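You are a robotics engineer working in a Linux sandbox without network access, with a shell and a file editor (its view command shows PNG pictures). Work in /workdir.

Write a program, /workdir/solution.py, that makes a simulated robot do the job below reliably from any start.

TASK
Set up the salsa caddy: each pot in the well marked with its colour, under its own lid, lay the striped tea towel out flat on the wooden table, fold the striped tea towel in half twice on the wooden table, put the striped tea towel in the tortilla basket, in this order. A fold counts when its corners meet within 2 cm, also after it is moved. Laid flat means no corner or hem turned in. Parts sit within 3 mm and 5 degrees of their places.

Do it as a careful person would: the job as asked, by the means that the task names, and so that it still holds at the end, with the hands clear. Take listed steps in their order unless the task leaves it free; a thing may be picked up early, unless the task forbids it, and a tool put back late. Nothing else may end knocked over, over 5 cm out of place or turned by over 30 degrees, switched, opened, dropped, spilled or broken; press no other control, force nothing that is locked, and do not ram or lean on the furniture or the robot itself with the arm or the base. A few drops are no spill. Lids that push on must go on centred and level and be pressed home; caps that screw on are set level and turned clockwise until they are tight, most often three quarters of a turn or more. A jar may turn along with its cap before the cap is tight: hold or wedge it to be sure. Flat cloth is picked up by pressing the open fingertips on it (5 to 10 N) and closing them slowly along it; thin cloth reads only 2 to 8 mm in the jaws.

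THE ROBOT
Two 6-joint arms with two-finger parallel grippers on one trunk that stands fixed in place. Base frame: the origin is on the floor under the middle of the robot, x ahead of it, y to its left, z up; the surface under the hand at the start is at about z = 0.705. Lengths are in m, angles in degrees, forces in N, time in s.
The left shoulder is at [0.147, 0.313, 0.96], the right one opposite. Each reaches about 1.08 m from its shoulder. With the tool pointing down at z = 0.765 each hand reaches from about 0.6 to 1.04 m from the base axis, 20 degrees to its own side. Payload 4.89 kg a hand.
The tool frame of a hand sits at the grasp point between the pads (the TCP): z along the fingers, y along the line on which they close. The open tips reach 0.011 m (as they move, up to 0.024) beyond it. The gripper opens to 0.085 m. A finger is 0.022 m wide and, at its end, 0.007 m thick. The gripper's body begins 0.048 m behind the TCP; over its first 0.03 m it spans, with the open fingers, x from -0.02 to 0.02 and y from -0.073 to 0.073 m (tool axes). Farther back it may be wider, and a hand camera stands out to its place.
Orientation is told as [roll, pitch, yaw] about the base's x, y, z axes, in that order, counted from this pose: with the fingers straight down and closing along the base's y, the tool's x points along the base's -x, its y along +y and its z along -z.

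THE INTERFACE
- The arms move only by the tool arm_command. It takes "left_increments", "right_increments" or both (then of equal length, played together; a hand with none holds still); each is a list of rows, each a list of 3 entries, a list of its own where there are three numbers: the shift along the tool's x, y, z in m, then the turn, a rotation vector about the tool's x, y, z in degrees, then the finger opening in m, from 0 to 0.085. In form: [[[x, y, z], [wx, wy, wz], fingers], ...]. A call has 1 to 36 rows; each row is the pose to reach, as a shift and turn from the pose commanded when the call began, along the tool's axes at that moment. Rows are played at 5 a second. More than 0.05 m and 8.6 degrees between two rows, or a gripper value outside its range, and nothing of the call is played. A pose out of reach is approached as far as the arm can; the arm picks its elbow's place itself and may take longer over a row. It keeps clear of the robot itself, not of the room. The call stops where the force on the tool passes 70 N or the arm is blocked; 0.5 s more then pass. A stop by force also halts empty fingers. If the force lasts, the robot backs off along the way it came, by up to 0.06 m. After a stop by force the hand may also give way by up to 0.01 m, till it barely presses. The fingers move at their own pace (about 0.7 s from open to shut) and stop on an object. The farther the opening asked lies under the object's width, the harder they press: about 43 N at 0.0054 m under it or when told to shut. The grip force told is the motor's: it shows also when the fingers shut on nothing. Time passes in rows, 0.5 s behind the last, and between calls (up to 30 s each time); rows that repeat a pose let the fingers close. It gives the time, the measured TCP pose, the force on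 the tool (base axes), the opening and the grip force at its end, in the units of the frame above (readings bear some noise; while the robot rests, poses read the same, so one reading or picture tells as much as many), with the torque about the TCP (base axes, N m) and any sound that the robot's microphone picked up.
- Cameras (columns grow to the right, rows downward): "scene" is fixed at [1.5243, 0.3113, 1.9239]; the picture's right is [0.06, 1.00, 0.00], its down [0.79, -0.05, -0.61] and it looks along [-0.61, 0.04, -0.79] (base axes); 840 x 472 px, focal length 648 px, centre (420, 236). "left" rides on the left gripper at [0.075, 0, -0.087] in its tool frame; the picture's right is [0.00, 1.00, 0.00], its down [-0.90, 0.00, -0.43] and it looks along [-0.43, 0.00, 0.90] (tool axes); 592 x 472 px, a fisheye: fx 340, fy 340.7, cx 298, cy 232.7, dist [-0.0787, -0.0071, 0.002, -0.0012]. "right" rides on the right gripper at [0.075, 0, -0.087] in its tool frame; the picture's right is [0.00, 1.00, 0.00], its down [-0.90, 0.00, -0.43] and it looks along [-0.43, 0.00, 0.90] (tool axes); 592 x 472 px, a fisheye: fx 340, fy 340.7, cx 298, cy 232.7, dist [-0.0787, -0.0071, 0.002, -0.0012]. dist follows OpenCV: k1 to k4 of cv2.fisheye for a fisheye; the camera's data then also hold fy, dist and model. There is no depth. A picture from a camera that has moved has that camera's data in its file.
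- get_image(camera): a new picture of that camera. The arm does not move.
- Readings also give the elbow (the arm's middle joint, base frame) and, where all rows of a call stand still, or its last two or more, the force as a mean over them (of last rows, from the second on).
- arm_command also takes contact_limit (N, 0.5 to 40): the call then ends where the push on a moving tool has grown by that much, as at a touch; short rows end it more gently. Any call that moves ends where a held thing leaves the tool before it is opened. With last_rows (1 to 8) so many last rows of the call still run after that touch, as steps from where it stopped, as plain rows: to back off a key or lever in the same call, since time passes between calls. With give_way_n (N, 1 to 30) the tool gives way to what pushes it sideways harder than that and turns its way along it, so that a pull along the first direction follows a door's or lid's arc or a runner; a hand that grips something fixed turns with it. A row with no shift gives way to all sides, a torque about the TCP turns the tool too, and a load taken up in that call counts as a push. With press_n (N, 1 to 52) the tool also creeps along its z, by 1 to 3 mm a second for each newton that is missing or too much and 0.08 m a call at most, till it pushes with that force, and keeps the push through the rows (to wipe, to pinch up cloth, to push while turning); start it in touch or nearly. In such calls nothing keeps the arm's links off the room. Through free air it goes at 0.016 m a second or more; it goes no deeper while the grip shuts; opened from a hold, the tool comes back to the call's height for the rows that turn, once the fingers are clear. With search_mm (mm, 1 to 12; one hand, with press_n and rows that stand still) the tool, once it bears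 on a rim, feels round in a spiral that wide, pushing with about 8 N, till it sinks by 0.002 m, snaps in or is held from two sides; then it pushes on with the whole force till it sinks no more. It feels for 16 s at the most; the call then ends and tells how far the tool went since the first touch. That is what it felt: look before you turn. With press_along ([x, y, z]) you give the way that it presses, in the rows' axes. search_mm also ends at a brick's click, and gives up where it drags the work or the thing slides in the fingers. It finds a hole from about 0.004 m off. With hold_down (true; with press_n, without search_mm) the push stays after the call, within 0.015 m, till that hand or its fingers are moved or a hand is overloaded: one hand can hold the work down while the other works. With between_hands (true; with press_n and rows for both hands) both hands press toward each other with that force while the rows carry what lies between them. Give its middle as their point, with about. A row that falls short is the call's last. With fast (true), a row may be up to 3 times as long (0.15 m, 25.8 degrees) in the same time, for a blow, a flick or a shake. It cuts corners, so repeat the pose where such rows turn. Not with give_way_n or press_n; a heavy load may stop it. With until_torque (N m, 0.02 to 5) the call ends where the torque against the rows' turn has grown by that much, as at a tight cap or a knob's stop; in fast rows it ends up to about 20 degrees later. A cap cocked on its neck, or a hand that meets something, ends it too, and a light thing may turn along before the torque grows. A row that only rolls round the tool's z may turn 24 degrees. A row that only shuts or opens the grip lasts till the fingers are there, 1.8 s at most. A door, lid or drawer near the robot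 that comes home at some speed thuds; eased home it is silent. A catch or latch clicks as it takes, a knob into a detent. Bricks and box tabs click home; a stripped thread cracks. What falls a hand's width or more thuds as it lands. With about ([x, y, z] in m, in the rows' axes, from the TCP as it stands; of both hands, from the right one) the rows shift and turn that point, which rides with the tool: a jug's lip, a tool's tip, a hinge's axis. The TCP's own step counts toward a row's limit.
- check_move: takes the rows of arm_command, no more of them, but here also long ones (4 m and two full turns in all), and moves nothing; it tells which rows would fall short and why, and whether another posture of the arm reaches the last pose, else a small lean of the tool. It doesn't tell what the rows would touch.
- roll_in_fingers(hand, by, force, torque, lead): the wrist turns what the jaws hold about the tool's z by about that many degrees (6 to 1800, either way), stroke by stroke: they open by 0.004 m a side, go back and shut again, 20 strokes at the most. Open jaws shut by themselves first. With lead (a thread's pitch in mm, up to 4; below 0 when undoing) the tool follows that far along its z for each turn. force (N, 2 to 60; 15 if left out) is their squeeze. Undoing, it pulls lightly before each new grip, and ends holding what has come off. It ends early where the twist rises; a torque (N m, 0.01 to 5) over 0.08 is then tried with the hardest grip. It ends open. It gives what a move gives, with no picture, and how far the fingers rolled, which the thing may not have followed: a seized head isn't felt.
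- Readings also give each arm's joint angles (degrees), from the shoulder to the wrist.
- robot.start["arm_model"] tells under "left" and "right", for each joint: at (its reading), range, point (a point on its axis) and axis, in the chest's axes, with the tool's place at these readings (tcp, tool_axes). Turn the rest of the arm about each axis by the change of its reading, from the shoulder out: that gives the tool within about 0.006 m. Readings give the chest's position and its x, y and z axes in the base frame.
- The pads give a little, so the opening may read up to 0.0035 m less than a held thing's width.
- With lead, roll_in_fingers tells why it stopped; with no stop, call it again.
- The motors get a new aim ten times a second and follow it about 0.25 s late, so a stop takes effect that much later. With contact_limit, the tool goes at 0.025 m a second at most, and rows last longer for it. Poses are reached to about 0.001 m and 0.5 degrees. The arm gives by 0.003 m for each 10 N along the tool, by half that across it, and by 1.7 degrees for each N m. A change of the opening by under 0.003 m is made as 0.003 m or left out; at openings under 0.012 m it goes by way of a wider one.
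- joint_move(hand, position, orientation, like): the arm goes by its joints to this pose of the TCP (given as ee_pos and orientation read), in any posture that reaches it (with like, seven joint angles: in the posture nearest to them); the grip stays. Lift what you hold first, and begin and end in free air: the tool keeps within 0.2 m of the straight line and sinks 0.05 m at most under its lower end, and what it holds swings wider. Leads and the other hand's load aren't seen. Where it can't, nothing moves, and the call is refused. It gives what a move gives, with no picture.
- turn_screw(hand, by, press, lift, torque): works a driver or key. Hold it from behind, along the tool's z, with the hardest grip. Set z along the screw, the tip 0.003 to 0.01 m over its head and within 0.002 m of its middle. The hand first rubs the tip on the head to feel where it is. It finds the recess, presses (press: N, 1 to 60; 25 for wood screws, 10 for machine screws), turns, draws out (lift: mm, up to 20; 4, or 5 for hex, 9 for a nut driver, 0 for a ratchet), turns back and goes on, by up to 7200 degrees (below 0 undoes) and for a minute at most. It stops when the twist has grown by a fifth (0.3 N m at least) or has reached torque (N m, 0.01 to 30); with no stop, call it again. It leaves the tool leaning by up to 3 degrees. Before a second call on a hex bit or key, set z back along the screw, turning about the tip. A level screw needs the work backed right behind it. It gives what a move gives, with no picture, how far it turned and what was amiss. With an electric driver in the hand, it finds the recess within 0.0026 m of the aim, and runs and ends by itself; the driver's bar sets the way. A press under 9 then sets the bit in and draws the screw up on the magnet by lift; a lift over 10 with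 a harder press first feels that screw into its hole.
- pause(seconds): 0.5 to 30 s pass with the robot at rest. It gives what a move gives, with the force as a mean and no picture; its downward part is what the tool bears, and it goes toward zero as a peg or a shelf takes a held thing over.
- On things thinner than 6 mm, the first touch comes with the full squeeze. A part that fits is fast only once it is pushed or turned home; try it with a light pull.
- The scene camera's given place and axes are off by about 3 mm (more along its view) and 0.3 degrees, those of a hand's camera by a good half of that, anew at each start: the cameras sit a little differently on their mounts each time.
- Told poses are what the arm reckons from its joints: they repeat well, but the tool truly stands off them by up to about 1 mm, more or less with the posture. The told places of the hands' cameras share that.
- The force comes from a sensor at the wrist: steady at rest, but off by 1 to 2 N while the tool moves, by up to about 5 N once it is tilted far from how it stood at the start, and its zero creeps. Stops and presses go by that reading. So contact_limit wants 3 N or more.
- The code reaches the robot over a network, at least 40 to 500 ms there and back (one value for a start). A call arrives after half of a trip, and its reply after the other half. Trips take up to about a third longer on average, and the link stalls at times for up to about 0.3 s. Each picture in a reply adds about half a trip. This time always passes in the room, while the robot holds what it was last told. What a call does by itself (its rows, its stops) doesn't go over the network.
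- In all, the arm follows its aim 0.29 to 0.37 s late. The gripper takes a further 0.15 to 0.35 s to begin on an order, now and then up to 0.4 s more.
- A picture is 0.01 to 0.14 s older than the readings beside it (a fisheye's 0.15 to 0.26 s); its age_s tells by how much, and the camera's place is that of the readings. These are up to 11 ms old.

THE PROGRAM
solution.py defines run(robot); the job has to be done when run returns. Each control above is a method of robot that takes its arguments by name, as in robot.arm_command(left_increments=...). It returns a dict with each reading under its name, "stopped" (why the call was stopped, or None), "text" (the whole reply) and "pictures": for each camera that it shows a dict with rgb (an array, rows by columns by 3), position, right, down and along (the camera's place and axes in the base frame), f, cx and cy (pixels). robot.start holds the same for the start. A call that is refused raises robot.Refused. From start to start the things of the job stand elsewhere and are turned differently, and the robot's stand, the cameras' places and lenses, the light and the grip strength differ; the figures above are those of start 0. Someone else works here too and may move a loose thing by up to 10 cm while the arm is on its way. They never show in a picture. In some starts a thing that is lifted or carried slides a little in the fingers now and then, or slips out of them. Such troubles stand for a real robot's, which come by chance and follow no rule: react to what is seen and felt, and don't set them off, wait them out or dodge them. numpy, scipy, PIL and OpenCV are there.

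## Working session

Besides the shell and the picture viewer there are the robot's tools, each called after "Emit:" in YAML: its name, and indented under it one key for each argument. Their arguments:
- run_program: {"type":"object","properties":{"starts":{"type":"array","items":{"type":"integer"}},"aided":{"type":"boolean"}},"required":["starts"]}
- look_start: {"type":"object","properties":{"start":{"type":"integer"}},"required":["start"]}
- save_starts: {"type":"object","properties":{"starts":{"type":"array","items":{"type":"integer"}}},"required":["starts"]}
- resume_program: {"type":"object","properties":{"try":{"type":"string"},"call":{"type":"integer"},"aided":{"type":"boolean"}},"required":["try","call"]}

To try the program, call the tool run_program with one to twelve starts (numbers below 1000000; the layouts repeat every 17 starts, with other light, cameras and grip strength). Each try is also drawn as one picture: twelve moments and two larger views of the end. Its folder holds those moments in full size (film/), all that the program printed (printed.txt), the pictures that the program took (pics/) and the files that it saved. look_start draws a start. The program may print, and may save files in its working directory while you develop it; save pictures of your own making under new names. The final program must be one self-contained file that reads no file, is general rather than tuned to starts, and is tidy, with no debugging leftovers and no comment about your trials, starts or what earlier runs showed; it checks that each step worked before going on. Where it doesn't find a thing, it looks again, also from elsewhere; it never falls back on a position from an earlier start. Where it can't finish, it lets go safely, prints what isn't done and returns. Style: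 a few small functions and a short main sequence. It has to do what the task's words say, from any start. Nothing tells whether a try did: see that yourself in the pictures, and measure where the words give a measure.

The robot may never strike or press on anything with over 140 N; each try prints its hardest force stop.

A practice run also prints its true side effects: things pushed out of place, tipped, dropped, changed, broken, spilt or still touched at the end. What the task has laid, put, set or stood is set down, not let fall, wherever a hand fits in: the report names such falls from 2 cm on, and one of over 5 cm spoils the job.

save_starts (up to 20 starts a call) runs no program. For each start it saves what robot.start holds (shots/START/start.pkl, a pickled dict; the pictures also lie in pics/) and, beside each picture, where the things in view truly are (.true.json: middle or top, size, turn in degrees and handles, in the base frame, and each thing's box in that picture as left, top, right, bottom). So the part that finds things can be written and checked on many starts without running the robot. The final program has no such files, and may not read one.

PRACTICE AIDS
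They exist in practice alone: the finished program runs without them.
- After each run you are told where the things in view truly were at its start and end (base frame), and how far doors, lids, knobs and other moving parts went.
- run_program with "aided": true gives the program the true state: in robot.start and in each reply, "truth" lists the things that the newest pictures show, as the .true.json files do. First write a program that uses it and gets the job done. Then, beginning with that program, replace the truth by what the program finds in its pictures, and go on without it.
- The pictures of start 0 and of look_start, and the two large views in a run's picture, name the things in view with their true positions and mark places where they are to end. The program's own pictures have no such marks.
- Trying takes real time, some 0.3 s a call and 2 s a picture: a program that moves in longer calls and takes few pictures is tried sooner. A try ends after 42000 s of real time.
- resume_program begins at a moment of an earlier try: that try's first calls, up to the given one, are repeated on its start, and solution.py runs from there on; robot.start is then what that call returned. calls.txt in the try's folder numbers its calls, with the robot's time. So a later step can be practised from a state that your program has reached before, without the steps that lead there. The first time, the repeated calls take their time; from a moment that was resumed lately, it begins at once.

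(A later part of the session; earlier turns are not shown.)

Emit:
run_program:
  starts: [62,63,64,65,66,67,68,69,70,71,72,73]
  aided: true

```text
start 62: the program ran to its end; ended at 669 s after 303 calls; force stops 0; side effects: taco towel is still touched; picture: runs/049_start62/film.png
truly, at the start (base frame, m): salsa pot middle [0.735, 0.58, 0.738], turned -90.0 degrees; salsa lid middle [0.624, 0.459, 0.728], turned -40.0 degrees; salsa pot middle [0.766, 0.445, 0.735], turned 34.0 degrees; salsa lid middle [0.621, 0.712, 0.726], turned -20.0 degrees; salsa pot middle [0.726, 0.699, 0.738], turned -149.0 degrees; salsa lid middle [0.639, 0.58, 0.728], turned -90.0 degrees; striped tea towel middle [0.569, 0.256, 0.729], its own corners [[0.554, 0.218, 0.706], [0.563, 0.37, 0.706], [0.601, 0.304, 0.706], [0.604, 0.1, 0.706]], 22% lying open; wooden table top [0.736, -0.087, 0.705], turned 0.0 degrees; tortilla basket top [0.876, 0.24, 0.709], turned -90.0 degrees; salsa caddy middle [0.517, 0.57, 0.717], turned -90.0 degrees; teal gym shorts middle [0.52, -0.233, 0.74], its own corners (two of the hem, then the upper outer ends) [[0.569, -0.244, 0.706], [0.564, -0.127, 0.706], [0.453, -0.114, 0.71], [0.43, -0.262, 0.707]], the middle of its top edge [0.499, -0.156, 0.706], 18% lying open; coffee mill crank middle [0.74, -0.287, 0.903], turned to 0.0 degrees (shut 0.0, open 360.0); coffee mill middle [0.74, -0.22, 0.788], turned -90.0 degrees; coffee mill drawer middle [0.718, -0.22, 0.737], slid to 0.0 (shut 0.0, open 0.075); coffee pad middle [0.85, -0.125, 0.723], turned 0.0 degrees; coffee pad middle [0.85, -0.125, 0.711], turned 0.0 degrees
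truly, at the end (base frame, m): salsa pot middle [0.735, 0.58, 0.738], turned -90.0 degrees; salsa lid middle [0.624, 0.459, 0.728], turned -40.0 degrees; salsa pot middle [0.766, 0.445, 0.735], turned 34.0 degrees; salsa lid middle [0.621, 0.713, 0.726], turned -20.0 degrees; salsa pot middle [0.726, 0.699, 0.738], turned -149.0 degrees; salsa lid middle [0.639, 0.58, 0.728], turned -90.0 degrees; striped tea towel middle [0.479, 0.145, 0.711], its own corners [[0.585, 0.046, 0.709], [0.446, 0.336, 0.706], [0.642, 0.228, 0.706], [0.487, -0.083, 0.71]], 53% lying open; wooden table top [0.736, -0.087, 0.705], turned 0.0 degrees; tortilla basket top [0.876, 0.24, 0.709], turned -90.0 degrees; teal gym shorts middle [0.52, -0.233, 0.74], its own corners (two of the hem, then the upper outer ends) [[0.569, -0.244, 0.706], [0.563, -0.126, 0.706], [0.453, -0.114, 0.71], [0.43, -0.262, 0.707]], the middle of its top edge [0.499, -0.156, 0.706], 18% lying open; tortilla basket middle [0.876, 0.24, 0.725], turned -90.0 degrees; coffee mill drawer middle [0.718, -0.22, 0.737], slid to 0.0 (shut 0.0, open 0.075); coffee mill middle [0.74, -0.22, 0.788], turned -90.0 degrees; salsa caddy middle [0.517, 0.57, 0.717], turned -90.0 degrees; salsa pot board middle [0.687, 0.58, 0.709], turned -90.0 degrees; coffee pad middle [0.85, -0.125, 0.723], turned 0.0 degrees
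truly, parts that move: coffee mill crank turns from 0 (shut) to 360 (open) degrees: 0 at the start, 0 to 0 on the way, 0 at the end; coffee mill drawer slides from 0 (shut) to 75 (open) mm: 0 at the start, 0 to 0 on the way, 0 at the end
#65 7, 35, #201 9, 14, 10; ok TIME UP at 303

start 63: the program ran to its end; ended at 704 s after 265 calls; force stops 0; side effects: taco towel is still touched; picture: runs/049_start63/film.png
truly, at the start (base frame, m): salsa pot middle [0.785, 0.615, 0.738], turned 134.0 degrees; salsa lid middle [0.668, 0.45, 0.726], turned 179.0 degrees; salsa pot middle [0.78, 0.519, 0.738], turned -5.0 degrees; salsa lid middle [0.689, 0.666, 0.728], turned -90.0 degrees; salsa pot middle [0.793, 0.7, 0.738], turned -11.0 degrees; salsa lid middle [0.689, 0.58, 0.728], turned -90.0 degrees; striped tea towel middle [0.6, 0.228, 0.731], its own corners [[0.593, 0.192, 0.706], [0.56, 0.331, 0.706], [0.618, 0.31, 0.706], [0.618, 0.078, 0.706]], 19% lying open; wooden table top [0.786, -0.087, 0.705], turned 0.0 degrees; tortilla basket top [0.889, 0.25, 0.709], turned -84.0 degrees; teal gym shorts middle [0.57, -0.233, 0.74], its own corners (two of the hem, then the upper outer ends) [[0.619, -0.244, 0.706], [0.614, -0.127, 0.706], [0.503, -0.114, 0.71], [0.48, -0.262, 0.707]], the middle of its top edge [0.549, -0.156, 0.706], 18% lying open; coffee mill crank middle [0.79, -0.287, 0.903], turned to 0.0 degrees (shut 0.0, open 360.0); salsa caddy middle [0.567, 0.57, 0.717], turned -90.0 degrees; coffee mill drawer middle [0.768, -0.22, 0.737], slid to 0.0 (shut 0.0, open 0.075); coffee mill middle [0.79, -0.22, 0.788], turned -90.0 degrees; coffee pad middle [0.9, -0.125, 0.723], turned 0.0 degrees; coffee pad middle [0.9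, -0.125, 0.711], turned 0.0 degrees
truly, at the end (base frame, m): salsa pot middle [0.785, 0.615, 0.738], turned 134.0 degrees; salsa lid middle [0.668, 0.45, 0.726], turned 179.0 degrees; salsa pot middle [0.78, 0.519, 0.738], turned -5.0 degrees; salsa lid middle [0.689, 0.666, 0.728], turned -90.0 degrees; salsa pot middle [0.793, 0.7, 0.738], turned -11.0 degrees; salsa lid middle [0.689, 0.58, 0.728], turned -90.0 degrees; striped tea towel middle [0.613, 0.172, 0.707], its own corners [[0.464, -0.044, 0.706], [0.461, 0.376, 0.706], [0.769, 0.36, 0.706], [0.736, 0.017, 0.706]], 92% lying open; wooden table top [0.786, -0.087, 0.705], turned 0.0 degrees; tortilla basket top [0.922, 0.247, 0.709], turned -90.0 degrees; tortilla basket middle [0.922, 0.247, 0.725], turned -90.0 degrees; coffee pad middle [0.9, -0.125, 0.723], turned 0.0 degrees; coffee pad middle [0.9, -0.125, 0.711], turned 0.0 degrees; coffee mill drawer middle [0.768, -0.22, 0.737], slid to 0.0 (shut 0.0, open 0.075); salsa pot board middle [0.737, 0.58, 0.709], turned -90.0 degrees; coffee mill middle [0.79, -0.22, 0.788], turned -90.0 degrees; salsa caddy middle [0.567, 0.57, 0.717], turned -90.0 degrees
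truly, parts that move: coffee mill crank turns from 0 (shut) to 360 (open) degrees: 0 at the start, 0 to 0 on the way, 0 at the end; coffee mill drawer slides from 0 (shut) to 75 (open) mm: 0 at the start, 0 to 0 on the way, 0 at the end
TIME UP at 265

start 64: the program ran to its end; ended at 763 s after 356 calls; force stops 0; side effects: taco towel is still touched; picture: runs/049_start64/film.png
truly, at the start (base frame, m): salsa pot middle [0.835, 0.58, 0.738], turned -90.0 degrees; salsa lid middle [0.714, 0.475, 0.728], turned 2.0 degrees; salsa pot middle [0.825, 0.442, 0.735], turned -44.0 degrees; salsa lid middle [0.739, 0.666, 0.728], turned -90.0 degrees; salsa pot middle [0.819, 0.721, 0.734], turned -65.0 degrees; salsa lid middle [0.739, 0.58, 0.728], turned -90.0 degrees; striped tea towel middle [0.678, 0.178, 0.731], its own corners [[0.668, 0.144, 0.706], [0.683, 0.3, 0.706], [0.707, 0.261, 0.723], [0.707, 0.021, 0.706]], 21% lying open; wooden table top [0.836, -0.087, 0.705], turned 0.0 degrees; tortilla basket top [0.938, 0.233, 0.709], turned -98.0 degrees; salsa caddy middle [0.617, 0.57, 0.717], turned -90.0 degrees; teal gym shorts middle [0.62, -0.233, 0.74], its own corners (two of the hem, then the upper outer ends) [[0.669, -0.244, 0.706], [0.664, -0.127, 0.706], [0.553, -0.114, 0.71], [0.53, -0.262, 0.707]], the middle of its top edge [0.599, -0.156, 0.706], 18% lying open; coffee mill crank middle [0.84, -0.287, 0.903], turned to 0.0 degrees (shut 0.0, open 360.0); salsa pot board middle [0.787, 0.58, 0.709], turned -90.0 degrees; coffee mill drawer middle [0.818, -0.22, 0.737], slid to 0.0 (shut 0.0, open 0.075); coffee mill middle [0.84, -0.22, 0.788], turned -90.0 degrees
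truly, at the end (base frame, m): salsa pot middle [0.835, 0.58, 0.738], turned -90.0 degrees; salsa lid middle [0.714, 0.475, 0.728], turned 2.0 degrees; salsa pot middle [0.837, 0.442, 0.735], turned -50.0 degrees; salsa lid middle [0.739, 0.666, 0.728], turned -90.0 degrees; salsa pot middle [0.819, 0.721, 0.734], turned -65.0 degrees; salsa lid middle [0.739, 0.58, 0.728], turned -90.0 degrees; striped tea towel middle [0.664, 0.19, 0.708], its own corners [[0.508, 0.348, 0.706], [0.51, -0.019, 0.706], [0.824, -0.019, 0.706], [0.815, 0.32, 0.709]], 89% lying open; wooden table top [0.836, -0.087, 0.705], turned 0.0 degrees; tortilla basket top [0.974, 0.233, 0.709], turned -90.0 degrees; tortilla basket middle [0.974, 0.233, 0.725], turned -90.0 degrees; coffee pad middle [0.95, -0.125, 0.723], turned 0.0 degrees; coffee pad middle [0.95, -0.125, 0.711], turned 0.0 degrees; coffee mill drawer middle [0.818, -0.22, 0.737], slid to 0.0 (shut 0.0, open 0.075); coffee mill middle [0.84, -0.22, 0.788], turned -90.0 degrees; salsa pot board middle [0.787, 0.58, 0.709], turned -90.0 degrees; teal gym shorts middle [0.62, -0.233, 0.74], its own corners (two of the hem, then the upper outer ends) [[0.669, -0.244, 0.706], [0.663, -0.126, 0.706], [0.553, -0.114, 0.71], [0.53, -0.262, 0.707]], the middle of its top edge [0.599, -0.156, 0.706], 18% lying open
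truly, parts that move: coffee mill crank turns from 0 (shut) to 360 (open) degrees: 0 at the start, 0 to 0 on the way, 0 at the end; coffee mill drawer slides from 0 (shut) to 75 (open) mm: 0 at the start, 0 to 0 on the way, 0 at the end
#92 13, 318, 30, 33; ok #248 26, 318, 315, 47, TIME UP at 356

start 65: the program ran to its end; ended at 750 s after 327 calls; force stops 0; side effects: taco towel is still touched; picture: runs/049_start65/film.png
truly, at the start (base frame, m): salsa pot middle [0.785, 0.63, 0.738], turned -90.0 degrees; salsa lid middle [0.689, 0.544, 0.728], turned -90.0 degrees; salsa pot middle [0.764, 0.553, 0.738], turned 26.0 degrees; salsa lid middle [0.718, 0.761, 0.726], turned -48.0 degrees; salsa pot middle [0.803, 0.765, 0.735], turned -173.0 degrees; salsa lid middle [0.689, 0.63, 0.728], turned -90.0 degrees; striped tea towel middle [0.624, 0.237, 0.73], its own corners [[0.64, 0.226, 0.706], [0.582, 0.36, 0.706], [0.641, 0.321, 0.706], [0.636, 0.078, 0.706]], 22% lying open; wooden table top [0.786, -0.036, 0.705], turned 0.0 degrees; tortilla basket top [0.924, 0.313, 0.709], turned -102.0 degrees; teal gym shorts middle [0.57, -0.183, 0.74], its own corners (two of the hem, then the upper outer ends) [[0.619, -0.194, 0.706], [0.614, -0.077, 0.706], [0.503, -0.064, 0.71], [0.48, -0.212, 0.707]], the middle of its top edge [0.549, -0.106, 0.706], 18% lying open; coffee mill crank middle [0.79, -0.237, 0.903], turned to 0.0 degrees (shut 0.0, open 360.0); coffee mill middle [0.79, -0.17, 0.788], turned -90.0 degrees; coffee mill drawer middle [0.768, -0.17, 0.737], slid to 0.0 (shut 0.0, open 0.075); salsa caddy middle [0.567, 0.62, 0.717], turned -90.0 degrees
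truly, at the end (base frame, m): salsa pot middle [0.785, 0.63, 0.738], turned -90.0 degrees; salsa lid middle [0.689, 0.544, 0.728], turned -90.0 degrees; salsa pot middle [0.764, 0.553, 0.738], turned 27.0 degrees; salsa lid middle [0.718, 0.761, 0.726], turned -48.0 degrees; salsa pot middle [0.803, 0.765, 0.735], turned -173.0 degrees; salsa lid middle [0.689, 0.63, 0.728], turned -90.0 degrees; striped tea towel middle [0.738, 0.447, 0.766], its own corners [[0.69, 0.444, 0.717], [0.715, 0.441, 0.711], [0.689, 0.421, 0.706], [0.775, 0.419, 0.712]], 11% lying open; wooden table top [0.786, -0.036, 0.705], turned 0.0 degrees; tortilla basket top [0.922, 0.309, 0.709], turned -90.0 degrees; salsa pot board middle [0.737, 0.63, 0.709], turned -90.0 degrees; salsa caddy middle [0.567, 0.62, 0.717], turned -90.0 degrees; tortilla basket middle [0.922, 0.309, 0.725], turned -90.0 degrees; coffee mill crank middle [0.79, -0.237, 0.903], turned to 0.0 degrees (shut 0.0, open 360.0); teal gym shorts middle [0.57, -0.183, 0.74], its own corners (two of the hem, then the upper outer ends) [[0.619, -0.194, 0.706], [0.613, -0.076, 0.706], [0.502, -0.064, 0.71], [0.48, -0.212, 0.707]], the middle of its top edge [0.549, -0.106, 0.706], 18% lying open; coffee mill middle [0.79, -0.17, 0.788], turned -90.0 degrees; coffee mill drawer middle [0.768, -0.17, 0.737], slid to 0.0 (shut 0.0, open 0.075)
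truly, parts that move: coffee mill crank turns from 0 (shut) to 360 (open) degrees: 0 at the start, 0 to 0 on the way, 0 at the end; coffee mill drawer slides from 0 (shut) to 75 (open) mm: 0 at the start, 0 to 0 on the way, 0 at the end
#87 2, 310, 56, #248 2, 313, 308, 54, TIME UP at 327

start 66: the program ran to its end; ended at 675 s after 294 calls; force stops 0; side effects: sc pot yellow is still touched; taco towel is still touched; picture: runs/049_start66/film.png
truly, at the start (base frame, m): salsa pot middle [0.775, 0.627, 0.738], turned -92.0 degrees; salsa lid middle [0.676, 0.545, 0.728], turned -92.0 degrees; salsa pot middle [0.769, 0.525, 0.738], turned 1.0 degrees; salsa lid middle [0.665, 0.745, 0.728], turned -157.0 degrees; salsa pot middle [0.799, 0.768, 0.734], turned -102.0 degrees; salsa lid middle [0.706, 0.624, 0.728], turned -178.0 degrees; striped tea towel middle [0.653, 0.241, 0.73], its own corners [[0.636, 0.21, 0.706], [0.612, 0.354, 0.706], [0.7, 0.315, 0.706], [0.67, 0.085, 0.706]], 21% lying open; wooden table top [0.786, -0.036, 0.705], turned 0.0 degrees; tortilla basket top [0.89, 0.309, 0.709], turned -78.0 degrees; salsa caddy middle [0.567, 0.62, 0.717], turned -90.0 degrees; teal gym shorts middle [0.57, -0.183, 0.74], its own corners (two of the hem, then the upper outer ends) [[0.619, -0.194, 0.706], [0.614, -0.077, 0.706], [0.503, -0.064, 0.71], [0.48, -0.212, 0.707]], the middle of its top edge [0.549, -0.106, 0.706], 18% lying open; salsa pot board middle [0.727, 0.629, 0.709], turned -92.0 degrees; coffee mill crank middle [0.79, -0.237, 0.903], turned to 0.0 degrees (shut 0.0, open 360.0); coffee mill drawer middle [0.768, -0.17, 0.737], slid to 0.0 (shut 0.0, open 0.075); coffee mill middle [0.79, -0.17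, 0.788], turned -90.0 degrees
truly, at the end (base frame, m): salsa pot middle [0.776, 0.627, 0.738], turned -92.0 degrees; salsa lid middle [0.676, 0.545, 0.728], turned -92.0 degrees; salsa pot middle [0.775, 0.523, 0.738], turned 3.0 degrees; salsa lid middle [0.665, 0.745, 0.728], turned -157.0 degrees; salsa pot middle [0.799, 0.768, 0.734], turned -102.0 degrees; salsa lid middle [0.706, 0.625, 0.728], turned -178.0 degrees; striped tea towel middle [0.691, 0.423, 0.721], its own corners [[0.631, 0.373, 0.706], [0.733, 0.377, 0.708], [0.683, 0.507, 0.706], [0.681, 0.432, 0.706]], 21% lying open; wooden table top [0.786, -0.036, 0.705], turned 0.0 degrees; tortilla basket top [0.921, 0.31, 0.709], turned -90.0 degrees; salsa pot board middle [0.728, 0.629, 0.709], turned -92.0 degrees; salsa caddy middle [0.567, 0.62, 0.717], turned -90.0 degrees; tortilla basket middle [0.921, 0.31, 0.725], turned -90.0 degrees; coffee mill crank middle [0.79, -0.237, 0.903], turned to 0.1 degrees (shut 0.0, open 360.0); teal gym shorts middle [0.57, -0.183, 0.74], its own corners (two of the hem, then the upper outer ends) [[0.619, -0.194, 0.706], [0.613, -0.075, 0.706], [0.503, -0.064, 0.71], [0.48, -0.212, 0.707]], the middle of its top edge [0.549, -0.106, 0.706], 18% lying open; coffee mill middle [0.79, -0.17, 0.788], turned -90.0 degrees; coffee mill drawer middle [0.768, -0.17, 0.737], slid to 0.0 (shut 0.0, open 0.075)
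truly, parts that move: coffee mill crank turns from 0 (shut) to 360 (open) degrees: 0 at the start, 0 to 0.1 on the way, 0.1 at the end; coffee mill drawer slides from 0 (shut) to 75 (open) mm: 0 at the start, 0 to 0 on the way, 0 at the end
#129 8, 307, 298, TIME UP at 294

start 67: the program ran to its end; ended at 723 s after 279 calls; force stops 0; side effects: taco towel is still touched; picture: runs/049_start67/film.png
truly, at the start (base frame, m): salsa pot middle [0.737, 0.487, 0.738], turned -91.0 degrees; salsa lid middle [0.64, 0.403, 0.728], turned -91.0 degrees; salsa pot middle [0.743, 0.392, 0.738], turned -41.0 degrees; salsa lid middle [0.642, 0.575, 0.728], turned -91.0 degrees; salsa pot middle [0.752, 0.628, 0.734], turned -118.0 degrees; salsa lid middle [0.641, 0.489, 0.728], turned -91.0 degrees; striped tea towel middle [0.587, 0.211, 0.731], its own corners [[0.574, 0.172, 0.706], [0.567, 0.314, 0.706], [0.615, 0.276, 0.706], [0.62, 0.043, 0.706]], 21% lying open; wooden table top [0.736, -0.136, 0.705], turned 0.0 degrees; tortilla basket top [0.872, 0.19, 0.709], turned -90.0 degrees; salsa caddy middle [0.517, 0.52, 0.717], turned -90.0 degrees; salsa pot board middle [0.689, 0.488, 0.709], turned -91.0 degrees; coffee mill crank middle [0.74, -0.337, 0.903], turned to 0.0 degrees (shut 0.0, open 360.0); teal gym shorts middle [0.52, -0.283, 0.74], its own corners (two of the hem, then the upper outer ends) [[0.569, -0.294, 0.706], [0.564, -0.177, 0.706], [0.453, -0.164, 0.71], [0.43, -0.312, 0.707]], the middle of its top edge [0.499, -0.206, 0.706], 18% lying open; coffee mill middle [0.74, -0.27, 0.788], turned -90.0 degrees; coffee mill drawer middle [0.718, -0.27, 0.737], slid to 0.0 (shut 0.0, open 0.075)
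truly, at the end (base frame, m): salsa pot middle [0.737, 0.487, 0.738], turned -91.0 degrees; salsa lid middle [0.64, 0.403, 0.728], turned -91.0 degrees; salsa pot middle [0.743, 0.392, 0.738], turned -41.0 degrees; salsa lid middle [0.642, 0.575, 0.728], turned -91.0 degrees; salsa pot middle [0.752, 0.628, 0.734], turned -118.0 degrees; salsa lid middle [0.641, 0.489, 0.728], turned -91.0 degrees; striped tea towel middle [0.516, 0.097, 0.713], its own corners [[0.488, 0.349, 0.706], [0.612, -0.015, 0.706], [0.488, -0.154, 0.728], [0.66, 0.199, 0.725]], 46% lying open; wooden table top [0.736, -0.136, 0.705], turned 0.0 degrees; tortilla basket top [0.872, 0.19, 0.709], turned -90.0 degrees; tortilla basket middle [0.872, 0.19, 0.725], turned -90.0 degrees; coffee mill crank middle [0.74, -0.337, 0.903], turned to 0.0 degrees (shut 0.0, open 360.0); salsa pot board middle [0.689, 0.488, 0.709], turned -91.0 degrees; salsa caddy middle [0.517, 0.52, 0.717], turned -90.0 degrees; teal gym shorts middle [0.52, -0.283, 0.74], its own corners (two of the hem, then the upper outer ends) [[0.569, -0.294, 0.706], [0.564, -0.176, 0.706], [0.453, -0.164, 0.71], [0.43, -0.312, 0.707]], the middle of its top edge [0.499, -0.206, 0.706], 18% lying open; coffee mill middle [0.74, -0.27, 0.788], turned -90.0 degrees; coffee mill drawer middle [0.718, -0.27, 0.737], slid to 0.0 (shut 0.0, open 0.075)
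truly, parts that move: coffee mill crank turns from 0 (shut) to 360 (open) degrees: 0 at the start, 0 to 0 on the way, 0 at the end; coffee mill drawer slides from 0 (shut) to 75 (open) mm: 0 at the start, 0 to 0 on the way, 0 at the end
#228 7, 167, TIME UP at 279

start 68: the program ran to its end; ended at 752 s after 328 calls; force stops 0; side effects: taco towel is still touched; picture: runs/049_start68/film.png
truly, at the start (base frame, m): salsa pot middle [0.709, 0.655, 0.738], turned 2.0 degrees; salsa lid middle [0.626, 0.592, 0.728], turned -94.0 degrees; salsa pot middle [0.727, 0.568, 0.738], turned 96.0 degrees; salsa lid middle [0.638, 0.796, 0.728], turned -56.0 degrees; salsa pot middle [0.729, 0.808, 0.735], turned -21.0 degrees; salsa lid middle [0.632, 0.678, 0.728], turned -94.0 degrees; striped tea towel middle [0.561, 0.314, 0.73], its own corners [[0.536, 0.28, 0.706], [0.52, 0.426, 0.706], [0.589, 0.386, 0.706], [0.626, 0.153, 0.706]], 23% lying open; wooden table top [0.736, 0.014, 0.705], turned 0.0 degrees; tortilla basket top [0.87, 0.339, 0.709], turned -99.0 degrees; salsa caddy middle [0.517, 0.67, 0.717], turned -90.0 degrees; salsa pot board middle [0.68, 0.675, 0.709], turned -94.0 degrees; coffee mill crank middle [0.74, -0.187, 0.903], turned to 0.0 degrees (shut 0.0, open 360.0); teal gym shorts middle [0.52, -0.133, 0.74], its own corners (two of the hem, then the upper outer ends) [[0.569, -0.144, 0.706], [0.564, -0.027, 0.706], [0.453, -0.014, 0.71], [0.43, -0.162, 0.707]], the middle of its top edge [0.499, -0.056, 0.706], 18% lying open; coffee mill middle [0.74, -0.12, 0.788], turned -90.0 degrees; coffee mill drawer middle [0.718, -0.12, 0.737], slid to 0.0 (shut 0.0, open 0.075); coffee pad middle [0.85, -0.025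, 0.723], turned 0.0 degrees
truly, at the end (base frame, m): salsa pot middle [0.709, 0.655, 0.738], turned 2.0 degrees; salsa lid middle [0.626, 0.592, 0.728], turned -94.0 degrees; salsa pot middle [0.727, 0.568, 0.738], turned 96.0 degrees; salsa lid middle [0.638, 0.796, 0.728], turned -56.0 degrees; salsa pot middle [0.729, 0.808, 0.735], turned -21.0 degrees; salsa lid middle [0.632, 0.678, 0.728], turned -94.0 degrees; striped tea towel middle [0.54, 0.272, 0.708], its own corners [[0.436, 0.113, 0.708], [0.437, 0.117, 0.706], [0.442, 0.434, 0.713], [0.448, 0.425, 0.724]], 49% lying open; wooden table top [0.736, 0.014, 0.705], turned 0.0 degrees; tortilla basket top [0.884, 0.339, 0.709], turned -90.0 degrees; tortilla basket middle [0.884, 0.339, 0.725], turned -90.0 degrees; coffee pad middle [0.85, -0.025, 0.723], turned 0.0 degrees; coffee mill drawer middle [0.718, -0.12, 0.737], slid to 0.0 (shut 0.0, open 0.075); coffee pad middle [0.85, -0.025, 0.711], turned 0.0 degrees; salsa pot board middle [0.68, 0.675, 0.709], turned -94.0 degrees; coffee mill middle [0.74, -0.12, 0.788], turned -90.0 degrees; teal gym shorts middle [0.52, -0.133, 0.74], its own corners (two of the hem, then the upper outer ends) [[0.569, -0.144, 0.706], [0.563, -0.025, 0.706], [0.452, -0.014, 0.71], [0.43, -0.162, 0.707]], the middle of its top edge [0.499, -0.056, 0.706], 18% lying open
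truly, parts that move: coffee mill crank turns from 0 (shut) to 360 (open) degrees: 0 at the start, 0 to 0 on the way, 0 at the end; coffee mill drawer slides from 0 (shut) to 75 (open) mm: 0 at the start, 0 to 0 on the way, 0 at the end
#98 4, 11, 10; ok #262 22, 48, TIME UP at 328

start 69: the program ran to its end; ended at 652 s after 297 calls; force stops 0; side effects: taco towel is still touched; picture: runs/049_start69/film.png
truly, at the start (base frame, m): salsa pot middle [0.835, 0.53, 0.738], turned -90.0 degrees; salsa lid middle [0.746, 0.4, 0.727], turned 36.0 degrees; salsa pot middle [0.835, 0.444, 0.738], turned -90.0 degrees; salsa lid middle [0.752, 0.609, 0.728], turned -80.0 degrees; salsa pot middle [0.835, 0.616, 0.738], turned -90.0 degrees; salsa lid middle [0.739, 0.53, 0.728], turned -90.0 degrees; striped tea towel middle [0.657, 0.198, 0.732], its own corners [[0.635, 0.168, 0.706], [0.633, 0.309, 0.706], [0.696, 0.272, 0.726], [0.679, 0.057, 0.706]], 18% lying open; wooden table top [0.836, -0.136, 0.705], turned 0.0 degrees; tortilla basket top [0.961, 0.187, 0.709], turned -96.0 degrees; salsa caddy middle [0.617, 0.52, 0.717], turned -90.0 degrees; teal gym shorts middle [0.62, -0.283, 0.74], its own corners (two of the hem, then the upper outer ends) [[0.669, -0.294, 0.706], [0.664, -0.177, 0.706], [0.553, -0.164, 0.71], [0.53, -0.312, 0.707]], the middle of its top edge [0.599, -0.206, 0.706], 18% lying open; salsa pot board middle [0.787, 0.53, 0.709], turned -90.0 degrees; coffee mill drawer middle [0.818, -0.27, 0.737], slid to 0.0 (shut 0.0, open 0.075); coffee mill middle [0.84, -0.27, 0.788], turned -90.0 degrees; coffee mill crank middle [0.84, -0.337, 0.903], turned to 0.0 degrees (shut 0.0, open 360.0)
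truly, at the end (base frame, m): salsa pot middle [0.835, 0.53, 0.738], turned -90.0 degrees; salsa lid middle [0.746, 0.4, 0.727], turned 36.0 degrees; salsa pot middle [0.835, 0.444, 0.738], turned -90.0 degrees; salsa lid middle [0.752, 0.609, 0.728], turned -80.0 degrees; salsa pot middle [0.835, 0.616, 0.738], turned -90.0 degrees; salsa lid middle [0.739, 0.53, 0.728], turned -90.0 degrees; striped tea towel middle [0.724, -0.098, 0.756], its own corners [[0.768, -0.158, 0.798], [0.712, -0.103, 0.706], [0.611, -0.044, 0.706], [0.806, -0.12, 0.706]], 16% lying open; wooden table top [0.836, -0.136, 0.705], turned 0.0 degrees; tortilla basket top [0.975, 0.187, 0.709], turned -90.0 degrees; coffee mill middle [0.84, -0.271, 0.788], turned -90.0 degrees; coffee mill drawer middle [0.818, -0.271, 0.737], slid to 0.0 (shut 0.0, open 0.075); coffee mill crank middle [0.84, -0.338, 0.903], turned to 0.3 degrees (shut 0.0, open 360.0); teal gym shorts middle [0.62, -0.283, 0.74], its own corners (two of the hem, then the upper outer ends) [[0.669, -0.294, 0.706], [0.664, -0.177, 0.706], [0.553, -0.164, 0.71], [0.53, -0.312, 0.707]], the middle of its top edge [0.599, -0.206, 0.706], 18% lying open; coffee pad middle [0.95, -0.175, 0.723], turned 0.0 degrees; coffee pad middle [0.95, -0.175, 0.711], turned 0.0 degrees; coffee dripper middle [1.057, -0.228, 0.864], turned 170.0 degrees
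truly, parts that move: coffee mill drawer slides from 0 (shut) to 75 (open) mm: 0 at the start, 0 to 0 on the way, 0 at the end; coffee mill crank turns from 0 (shut) to 360 (open) degrees: 0 at the start, 0 to 0.3 on the way, 0.3 at the end
#126 5, 25, 21; ok TIME UP at 297

start 70: the program ran to its end; ended at 622 s after 254 calls; force stops 0; side effects: none; picture: runs/049_start70/film.png
truly, at the start (base frame, m): salsa pot middle [0.735, 0.63, 0.738], turned -90.0 degrees; salsa lid middle [0.639, 0.544, 0.728], turned -90.0 degrees; salsa pot middle [0.716, 0.495, 0.735], turned -168.0 degrees; salsa lid middle [0.637, 0.769, 0.725], turned -113.0 degrees; salsa pot middle [0.755, 0.721, 0.738], turned -54.0 degrees; salsa lid middle [0.624, 0.647, 0.728], turned -161.0 degrees; striped tea towel middle [0.65, 0.265, 0.735], its own corners [[0.64, 0.231, 0.706], [0.638, 0.375, 0.711], [0.686, 0.345, 0.716], [0.655, 0.111, 0.706]], 19% lying open; wooden table top [0.736, -0.036, 0.705], turned 0.0 degrees; tortilla basket top [0.828, 0.291, 0.709], turned -85.0 degrees; coffee mill crank middle [0.74, -0.237, 0.903], turned to 0.0 degrees (shut 0.0, open 360.0); salsa caddy middle [0.517, 0.62, 0.717], turned -90.0 degrees; teal gym shorts middle [0.52, -0.183, 0.74], its own corners (two of the hem, then the upper outer ends) [[0.569, -0.194, 0.706], [0.564, -0.077, 0.706], [0.453, -0.064, 0.71], [0.43, -0.212, 0.707]], the middle of its top edge [0.499, -0.106, 0.706], 18% lying open; coffee mill middle [0.74, -0.17, 0.788], turned -90.0 degrees; coffee mill drawer middle [0.718, -0.17, 0.737], slid to 0.0 (shut 0.0, open 0.075); salsa pot board middle [0.687, 0.63, 0.709], turned -90.0 degrees; coffee pad middle [0.85, -0.075, 0.723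], turned 0.0 degrees
truly, at the end (base frame, m): salsa pot middle [0.735, 0.63, 0.738], turned -90.0 degrees; salsa lid middle [0.639, 0.544, 0.728], turned -90.0 degrees; salsa pot middle [0.717, 0.496, 0.735], turned -168.0 degrees; salsa lid middle [0.637, 0.769, 0.725], turned -113.0 degrees; salsa pot middle [0.755, 0.721, 0.738], turned -54.0 degrees; salsa lid middle [0.624, 0.647, 0.728], turned -161.0 degrees; striped tea towel middle [0.892, 0.298, 0.713], its own corners [[0.814, 0.198, 0.714], [0.812, 0.195, 0.712], [0.811, 0.2, 0.712], [0.823, 0.198, 0.71]], 25% lying open; wooden table top [0.736, -0.036, 0.705], turned 0.0 degrees; tortilla basket top [0.862, 0.292, 0.709], turned -90.0 degrees; coffee mill crank middle [0.74, -0.237, 0.903], turned to 0.0 degrees (shut 0.0, open 360.0); tortilla basket middle [0.862, 0.292, 0.725], turned -90.0 degrees; teal gym shorts middle [0.52, -0.183, 0.74], its own corners (two of the hem, then the upper outer ends) [[0.569, -0.194, 0.706], [0.564, -0.077, 0.706], [0.453, -0.064, 0.71], [0.43, -0.212, 0.707]], the middle of its top edge [0.499, -0.106, 0.706], 18% lying open; coffee mill middle [0.74, -0.17, 0.788], turned -90.0 degrees; coffee mill drawer middle [0.718, -0.17, 0.737], slid to 0.0 (shut 0.0, open 0.075); mug middle [0.694, -0.331, 0.751], turned 150.0 degrees
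truly, parts that move: coffee mill crank turns from 0 (shut) to 360 (open) degrees: 0 at the start, 0 to 0 on the way, 0 at the end; coffee mill drawer slides from 0 (shut) to 75 (open) mm: 0 at the start, 0 to 0 on the way, 0 at the end
#140 3, 181, #227 4, 15, 12; ok The job is done.

start 71: the program ran to its end; ended at 790 s after 299 calls; force stops 0; side effects: taco towel is still touched; picture: runs/049_start71/film.png
truly, at the start (base frame, m): salsa pot middle [0.844, 0.578, 0.738], turned -93.0 degrees; salsa lid middle [0.744, 0.497, 0.728], turned -93.0 degrees; salsa pot middle [0.824, 0.488, 0.738], turned 5.0 degrees; salsa lid middle [0.769, 0.674, 0.728], turned -80.0 degrees; salsa pot middle [0.849, 0.664, 0.738], turned -93.0 degrees; salsa lid middle [0.729, 0.573, 0.728], turned 91.0 degrees; striped tea towel middle [0.715, 0.18, 0.733], its own corners [[0.696, 0.145, 0.706], [0.665, 0.281, 0.706], [0.729, 0.262, 0.711], [0.722, 0.032, 0.706]], 22% lying open; wooden table top [0.836, -0.087, 0.705], turned 0.0 degrees; tortilla basket top [0.944, 0.252, 0.709], turned -80.0 degrees; salsa caddy middle [0.617, 0.57, 0.717], turned -90.0 degrees; teal gym shorts middle [0.62, -0.233, 0.74], its own corners (two of the hem, then the upper outer ends) [[0.669, -0.244, 0.706], [0.664, -0.127, 0.706], [0.553, -0.114, 0.71], [0.53, -0.262, 0.707]], the middle of its top edge [0.599, -0.156, 0.706], 18% lying open; coffee mill crank middle [0.84, -0.287, 0.903], turned to 0.0 degrees (shut 0.0, open 360.0); coffee mill middle [0.84, -0.22, 0.788], turned -90.0 degrees; coffee mill drawer middle [0.818, -0.22, 0.737], slid to 0.0 (shut 0.0, open 0.075); salsa pot board middle [0.797, 0.581, 0.709], turned -93.0 degrees
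truly, at the end (base frame, m): salsa pot middle [0.844, 0.578, 0.738], turned -93.0 degrees; salsa lid middle [0.744, 0.497, 0.728], turned -93.0 degrees; salsa pot middle [0.824, 0.488, 0.738], turned 5.0 degrees; salsa lid middle [0.769, 0.674, 0.728], turned -80.0 degrees; salsa pot middle [0.849, 0.664, 0.738], turned -93.0 degrees; salsa lid middle [0.729, 0.573, 0.728], turned 91.0 degrees; striped tea towel middle [0.635, 0.168, 0.708], its own corners [[0.536, 0.316, 0.706], [0.535, 0.312, 0.712], [0.537, 0.018, 0.706], [0.553, 0.004, 0.706]], 47% lying open; wooden table top [0.836, -0.087, 0.705], turned 0.0 degrees; tortilla basket top [0.981, 0.25, 0.709], turned -90.0 degrees; tortilla basket middle [0.981, 0.25, 0.725], turned -90.0 degrees; coffee pad middle [0.95, -0.125, 0.723], turned 0.0 degrees; coffee pad middle [0.95, -0.125, 0.711], turned 0.0 degrees; coffee mill drawer middle [0.818, -0.22, 0.737], slid to 0.0 (shut 0.0, open 0.075); teal gym shorts middle [0.62, -0.233, 0.74], its own corners (two of the hem, then the upper outer ends) [[0.669, -0.244, 0.706], [0.663, -0.126, 0.706], [0.553, -0.114, 0.71], [0.53, -0.262, 0.707]], the middle of its top edge [0.599, -0.156, 0.706], 18% lying open; salsa caddy middle [0.617, 0.57, 0.717], turned -90.0 degrees; coffee mill middle [0.84, -0.22, 0.788], turned -90.0 degrees
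truly, parts that move: coffee mill crank turns from 0 (shut) to 360 (open) degrees: 0 at the start, 0 to 0 on the way, 0 at the end; coffee mill drawer slides from 0 (shut) to 75 (open) mm: 0 at the start, 0 to 0 on the way, 0 at the end
#73 5, 177, #174 6, 230, #272 7, 310, 312, TIME UP at 299

start 72: the program ran to its end; ended at 659 s after 298 calls; force stops 0; side effects: taco towel is still touched; picture: runs/049_start72/film.png
truly, at the start (base frame, m): salsa pot middle [0.785, 0.58, 0.738], turned -90.0 degrees; salsa lid middle [0.689, 0.494, 0.728], turned -90.0 degrees; salsa pot middle [0.785, 0.494, 0.738], turned -90.0 degrees; salsa lid middle [0.661, 0.715, 0.725], turned 174.0 degrees; salsa pot middle [0.788, 0.656, 0.738], turned -117.0 degrees; salsa lid middle [0.689, 0.58, 0.728], turned -90.0 degrees; striped tea towel middle [0.706, 0.189, 0.733], its own corners [[0.687, 0.161, 0.706], [0.684, 0.311, 0.706], [0.757, 0.246, 0.725], [0.712, 0.014, 0.706]], 20% lying open; wooden table top [0.786, -0.087, 0.705], turned 0.0 degrees; tortilla basket top [0.892, 0.253, 0.709], turned -99.0 degrees; salsa caddy middle [0.567, 0.57, 0.717], turned -90.0 degrees; teal gym shorts middle [0.57, -0.233, 0.74], its own corners (two of the hem, then the upper outer ends) [[0.619, -0.244, 0.706], [0.614, -0.127, 0.706], [0.503, -0.114, 0.71], [0.48, -0.262, 0.707]], the middle of its top edge [0.549, -0.156, 0.706], 18% lying open; coffee mill crank middle [0.79, -0.287, 0.903], turned to 0.0 degrees (shut 0.0, open 360.0); salsa pot board middle [0.737, 0.58, 0.709], turned -90.0 degrees; coffee mill middle [0.79, -0.22, 0.788], turned -90.0 degrees; coffee mill drawer middle [0.768, -0.22, 0.737], slid to 0.0 (shut 0.0, open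 0.075)
truly, at the end (base frame, m): salsa pot middle [0.785, 0.58, 0.738], turned -90.0 degrees; salsa lid middle [0.689, 0.494, 0.728], turned -90.0 degrees; salsa pot middle [0.785, 0.494, 0.738], turned -90.0 degrees; salsa lid middle [0.661, 0.715, 0.725], turned 174.0 degrees; salsa pot middle [0.788, 0.656, 0.738], turned -117.0 degrees; salsa lid middle [0.689, 0.58, 0.728], turned -90.0 degrees; striped tea towel middle [0.595, 0.17, 0.973], its own corners [[0.631, 0.26, 0.813], [0.638, -0.059, 1.022], [0.581, 0.082, 0.836], [0.608, 0.394, 1.022]], 23% lying open; wooden table top [0.786, -0.087, 0.705], turned 0.0 degrees; tortilla basket top [0.923, 0.253, 0.709], turned -90.0 degrees; coffee mill crank middle [0.79, -0.287, 0.903], turned to 0.0 degrees (shut 0.0, open 360.0); teal gym shorts middle [0.57, -0.233, 0.74], its own corners (two of the hem, then the upper outer ends) [[0.619, -0.244, 0.706], [0.614, -0.127, 0.706], [0.503, -0.114, 0.71], [0.48, -0.262, 0.707]], the middle of its top edge [0.549, -0.156, 0.706], 18% lying open; coffee mill middle [0.79, -0.22, 0.788], turned -90.0 degrees; salsa caddy middle [0.567, 0.57, 0.717], turned -90.0 degrees; coffee mill drawer middle [0.768, -0.22, 0.737], slid to 0.0 (shut 0.0, open 0.075); salsa pot board middle [0.737, 0.58, 0.709], turned -90.0 degrees; coffee pad middle [0.9, -0.125, 0.723], turned 0.0 degrees
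truly, parts that move: coffee mill crank turns from 0 (shut) to 360 (open) degrees: 0 at the start, 0 to 0 on the way, 0 at the end; coffee mill drawer slides from 0 (shut) to 75 (open) mm: 0 at the start, 0 to 0 on the way, 0 at the end
#143 6, 314, TIME UP at 298

start 73: the program ran to its end; ended at 716 s after 325 calls; force stops 0; side effects: none; picture: runs/049_start73/film.png
truly, at the start (base frame, m): salsa pot middle [0.668, 0.537, 0.738], turned 88.0 degrees; salsa lid middle [0.574, 0.394, 0.726], turned -50.0 degrees; salsa pot middle [0.686, 0.415, 0.738], turned -78.0 degrees; salsa lid middle [0.568, 0.658, 0.726], turned 167.0 degrees; salsa pot middle [0.668, 0.665, 0.736], turned 127.0 degrees; salsa lid middle [0.57, 0.539, 0.728], turned -133.0 degrees; striped tea towel middle [0.519, 0.18, 0.73], its own corners [[0.504, 0.141, 0.706], [0.494, 0.3, 0.706], [0.535, 0.242, 0.706], [0.531, 0.019, 0.706]], 22% lying open; wooden table top [0.686, -0.136, 0.705], turned 0.0 degrees; tortilla basket top [0.79, 0.19, 0.709], turned -87.0 degrees; salsa caddy middle [0.467, 0.52, 0.717], turned -90.0 degrees; salsa pot board middle [0.635, 0.531, 0.709], turned -87.0 degrees; tortilla basket middle [0.79, 0.19, 0.725], turned -87.0 degrees; coffee mill middle [0.69, -0.27, 0.788], turned -90.0 degrees; coffee mill crank middle [0.69, -0.337, 0.903], turned to 0.0 degrees (shut 0.0, open 360.0); coffee mill drawer middle [0.668, -0.27, 0.737], slid to 0.0 (shut 0.0, open 0.075); teal gym shorts middle [0.47, -0.283, 0.74], its own corners (two of the hem, then the upper outer ends) [[0.519, -0.294, 0.706], [0.514, -0.177, 0.706], [0.403, -0.164, 0.71], [0.38, -0.312, 0.707]], the middle of its top edge [0.449, -0.206, 0.706],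 18% lying open
truly, at the end (base frame, m): salsa pot middle [0.668, 0.537, 0.738], turned 88.0 degrees; salsa lid middle [0.574, 0.394, 0.726], turned -50.0 degrees; salsa pot middle [0.686, 0.415, 0.738], turned -78.0 degrees; salsa lid middle [0.568, 0.658, 0.726], turned 167.0 degrees; salsa pot middle [0.668, 0.665, 0.736], turned 127.0 degrees; salsa lid middle [0.57, 0.539, 0.728], turned -133.0 degrees; striped tea towel middle [0.855, 0.179, 0.713], its own corners [[0.776, 0.07, 0.71], [0.79, 0.07, 0.716], [0.79, 0.073, 0.71], [0.791, 0.076, 0.712]], 26% lying open; wooden table top [0.686, -0.136, 0.705], turned 0.0 degrees; tortilla basket top [0.823, 0.187, 0.709], turned -90.0 degrees; coffee mill crank middle [0.69, -0.337, 0.903], turned to 0.0 degrees (shut 0.0, open 360.0); tortilla basket middle [0.823, 0.187, 0.725], turned -90.0 degrees; teal gym shorts middle [0.47, -0.283, 0.74], its own corners (two of the hem, then the upper outer ends) [[0.519, -0.294, 0.706], [0.514, -0.177, 0.706], [0.403, -0.164, 0.71], [0.38, -0.312, 0.707]], the middle of its top edge [0.449, -0.206, 0.706], 18% lying open; coffee mill middle [0.69, -0.27, 0.788], turned -90.0 degrees; coffee mill drawer middle [0.668, -0.27, 0.737], slid to 0.0 (shut 0.0, open 0.075); mug middle [0.644, -0.431, 0.751], turned 150.0 degrees
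truly, parts that move: coffee mill crank turns from 0 (shut) to 360 (open) degrees: 0 at the start, 0 to 0 on the way, 0 at the end; coffee mill drawer slides from 0 (shut) to 75 (open) mm: 0 at the start, 0 to 0 on the way, 0 at the end
#73 7, 202, #146 5, 122, #298 17, 21, 16; ok The job is done.
```

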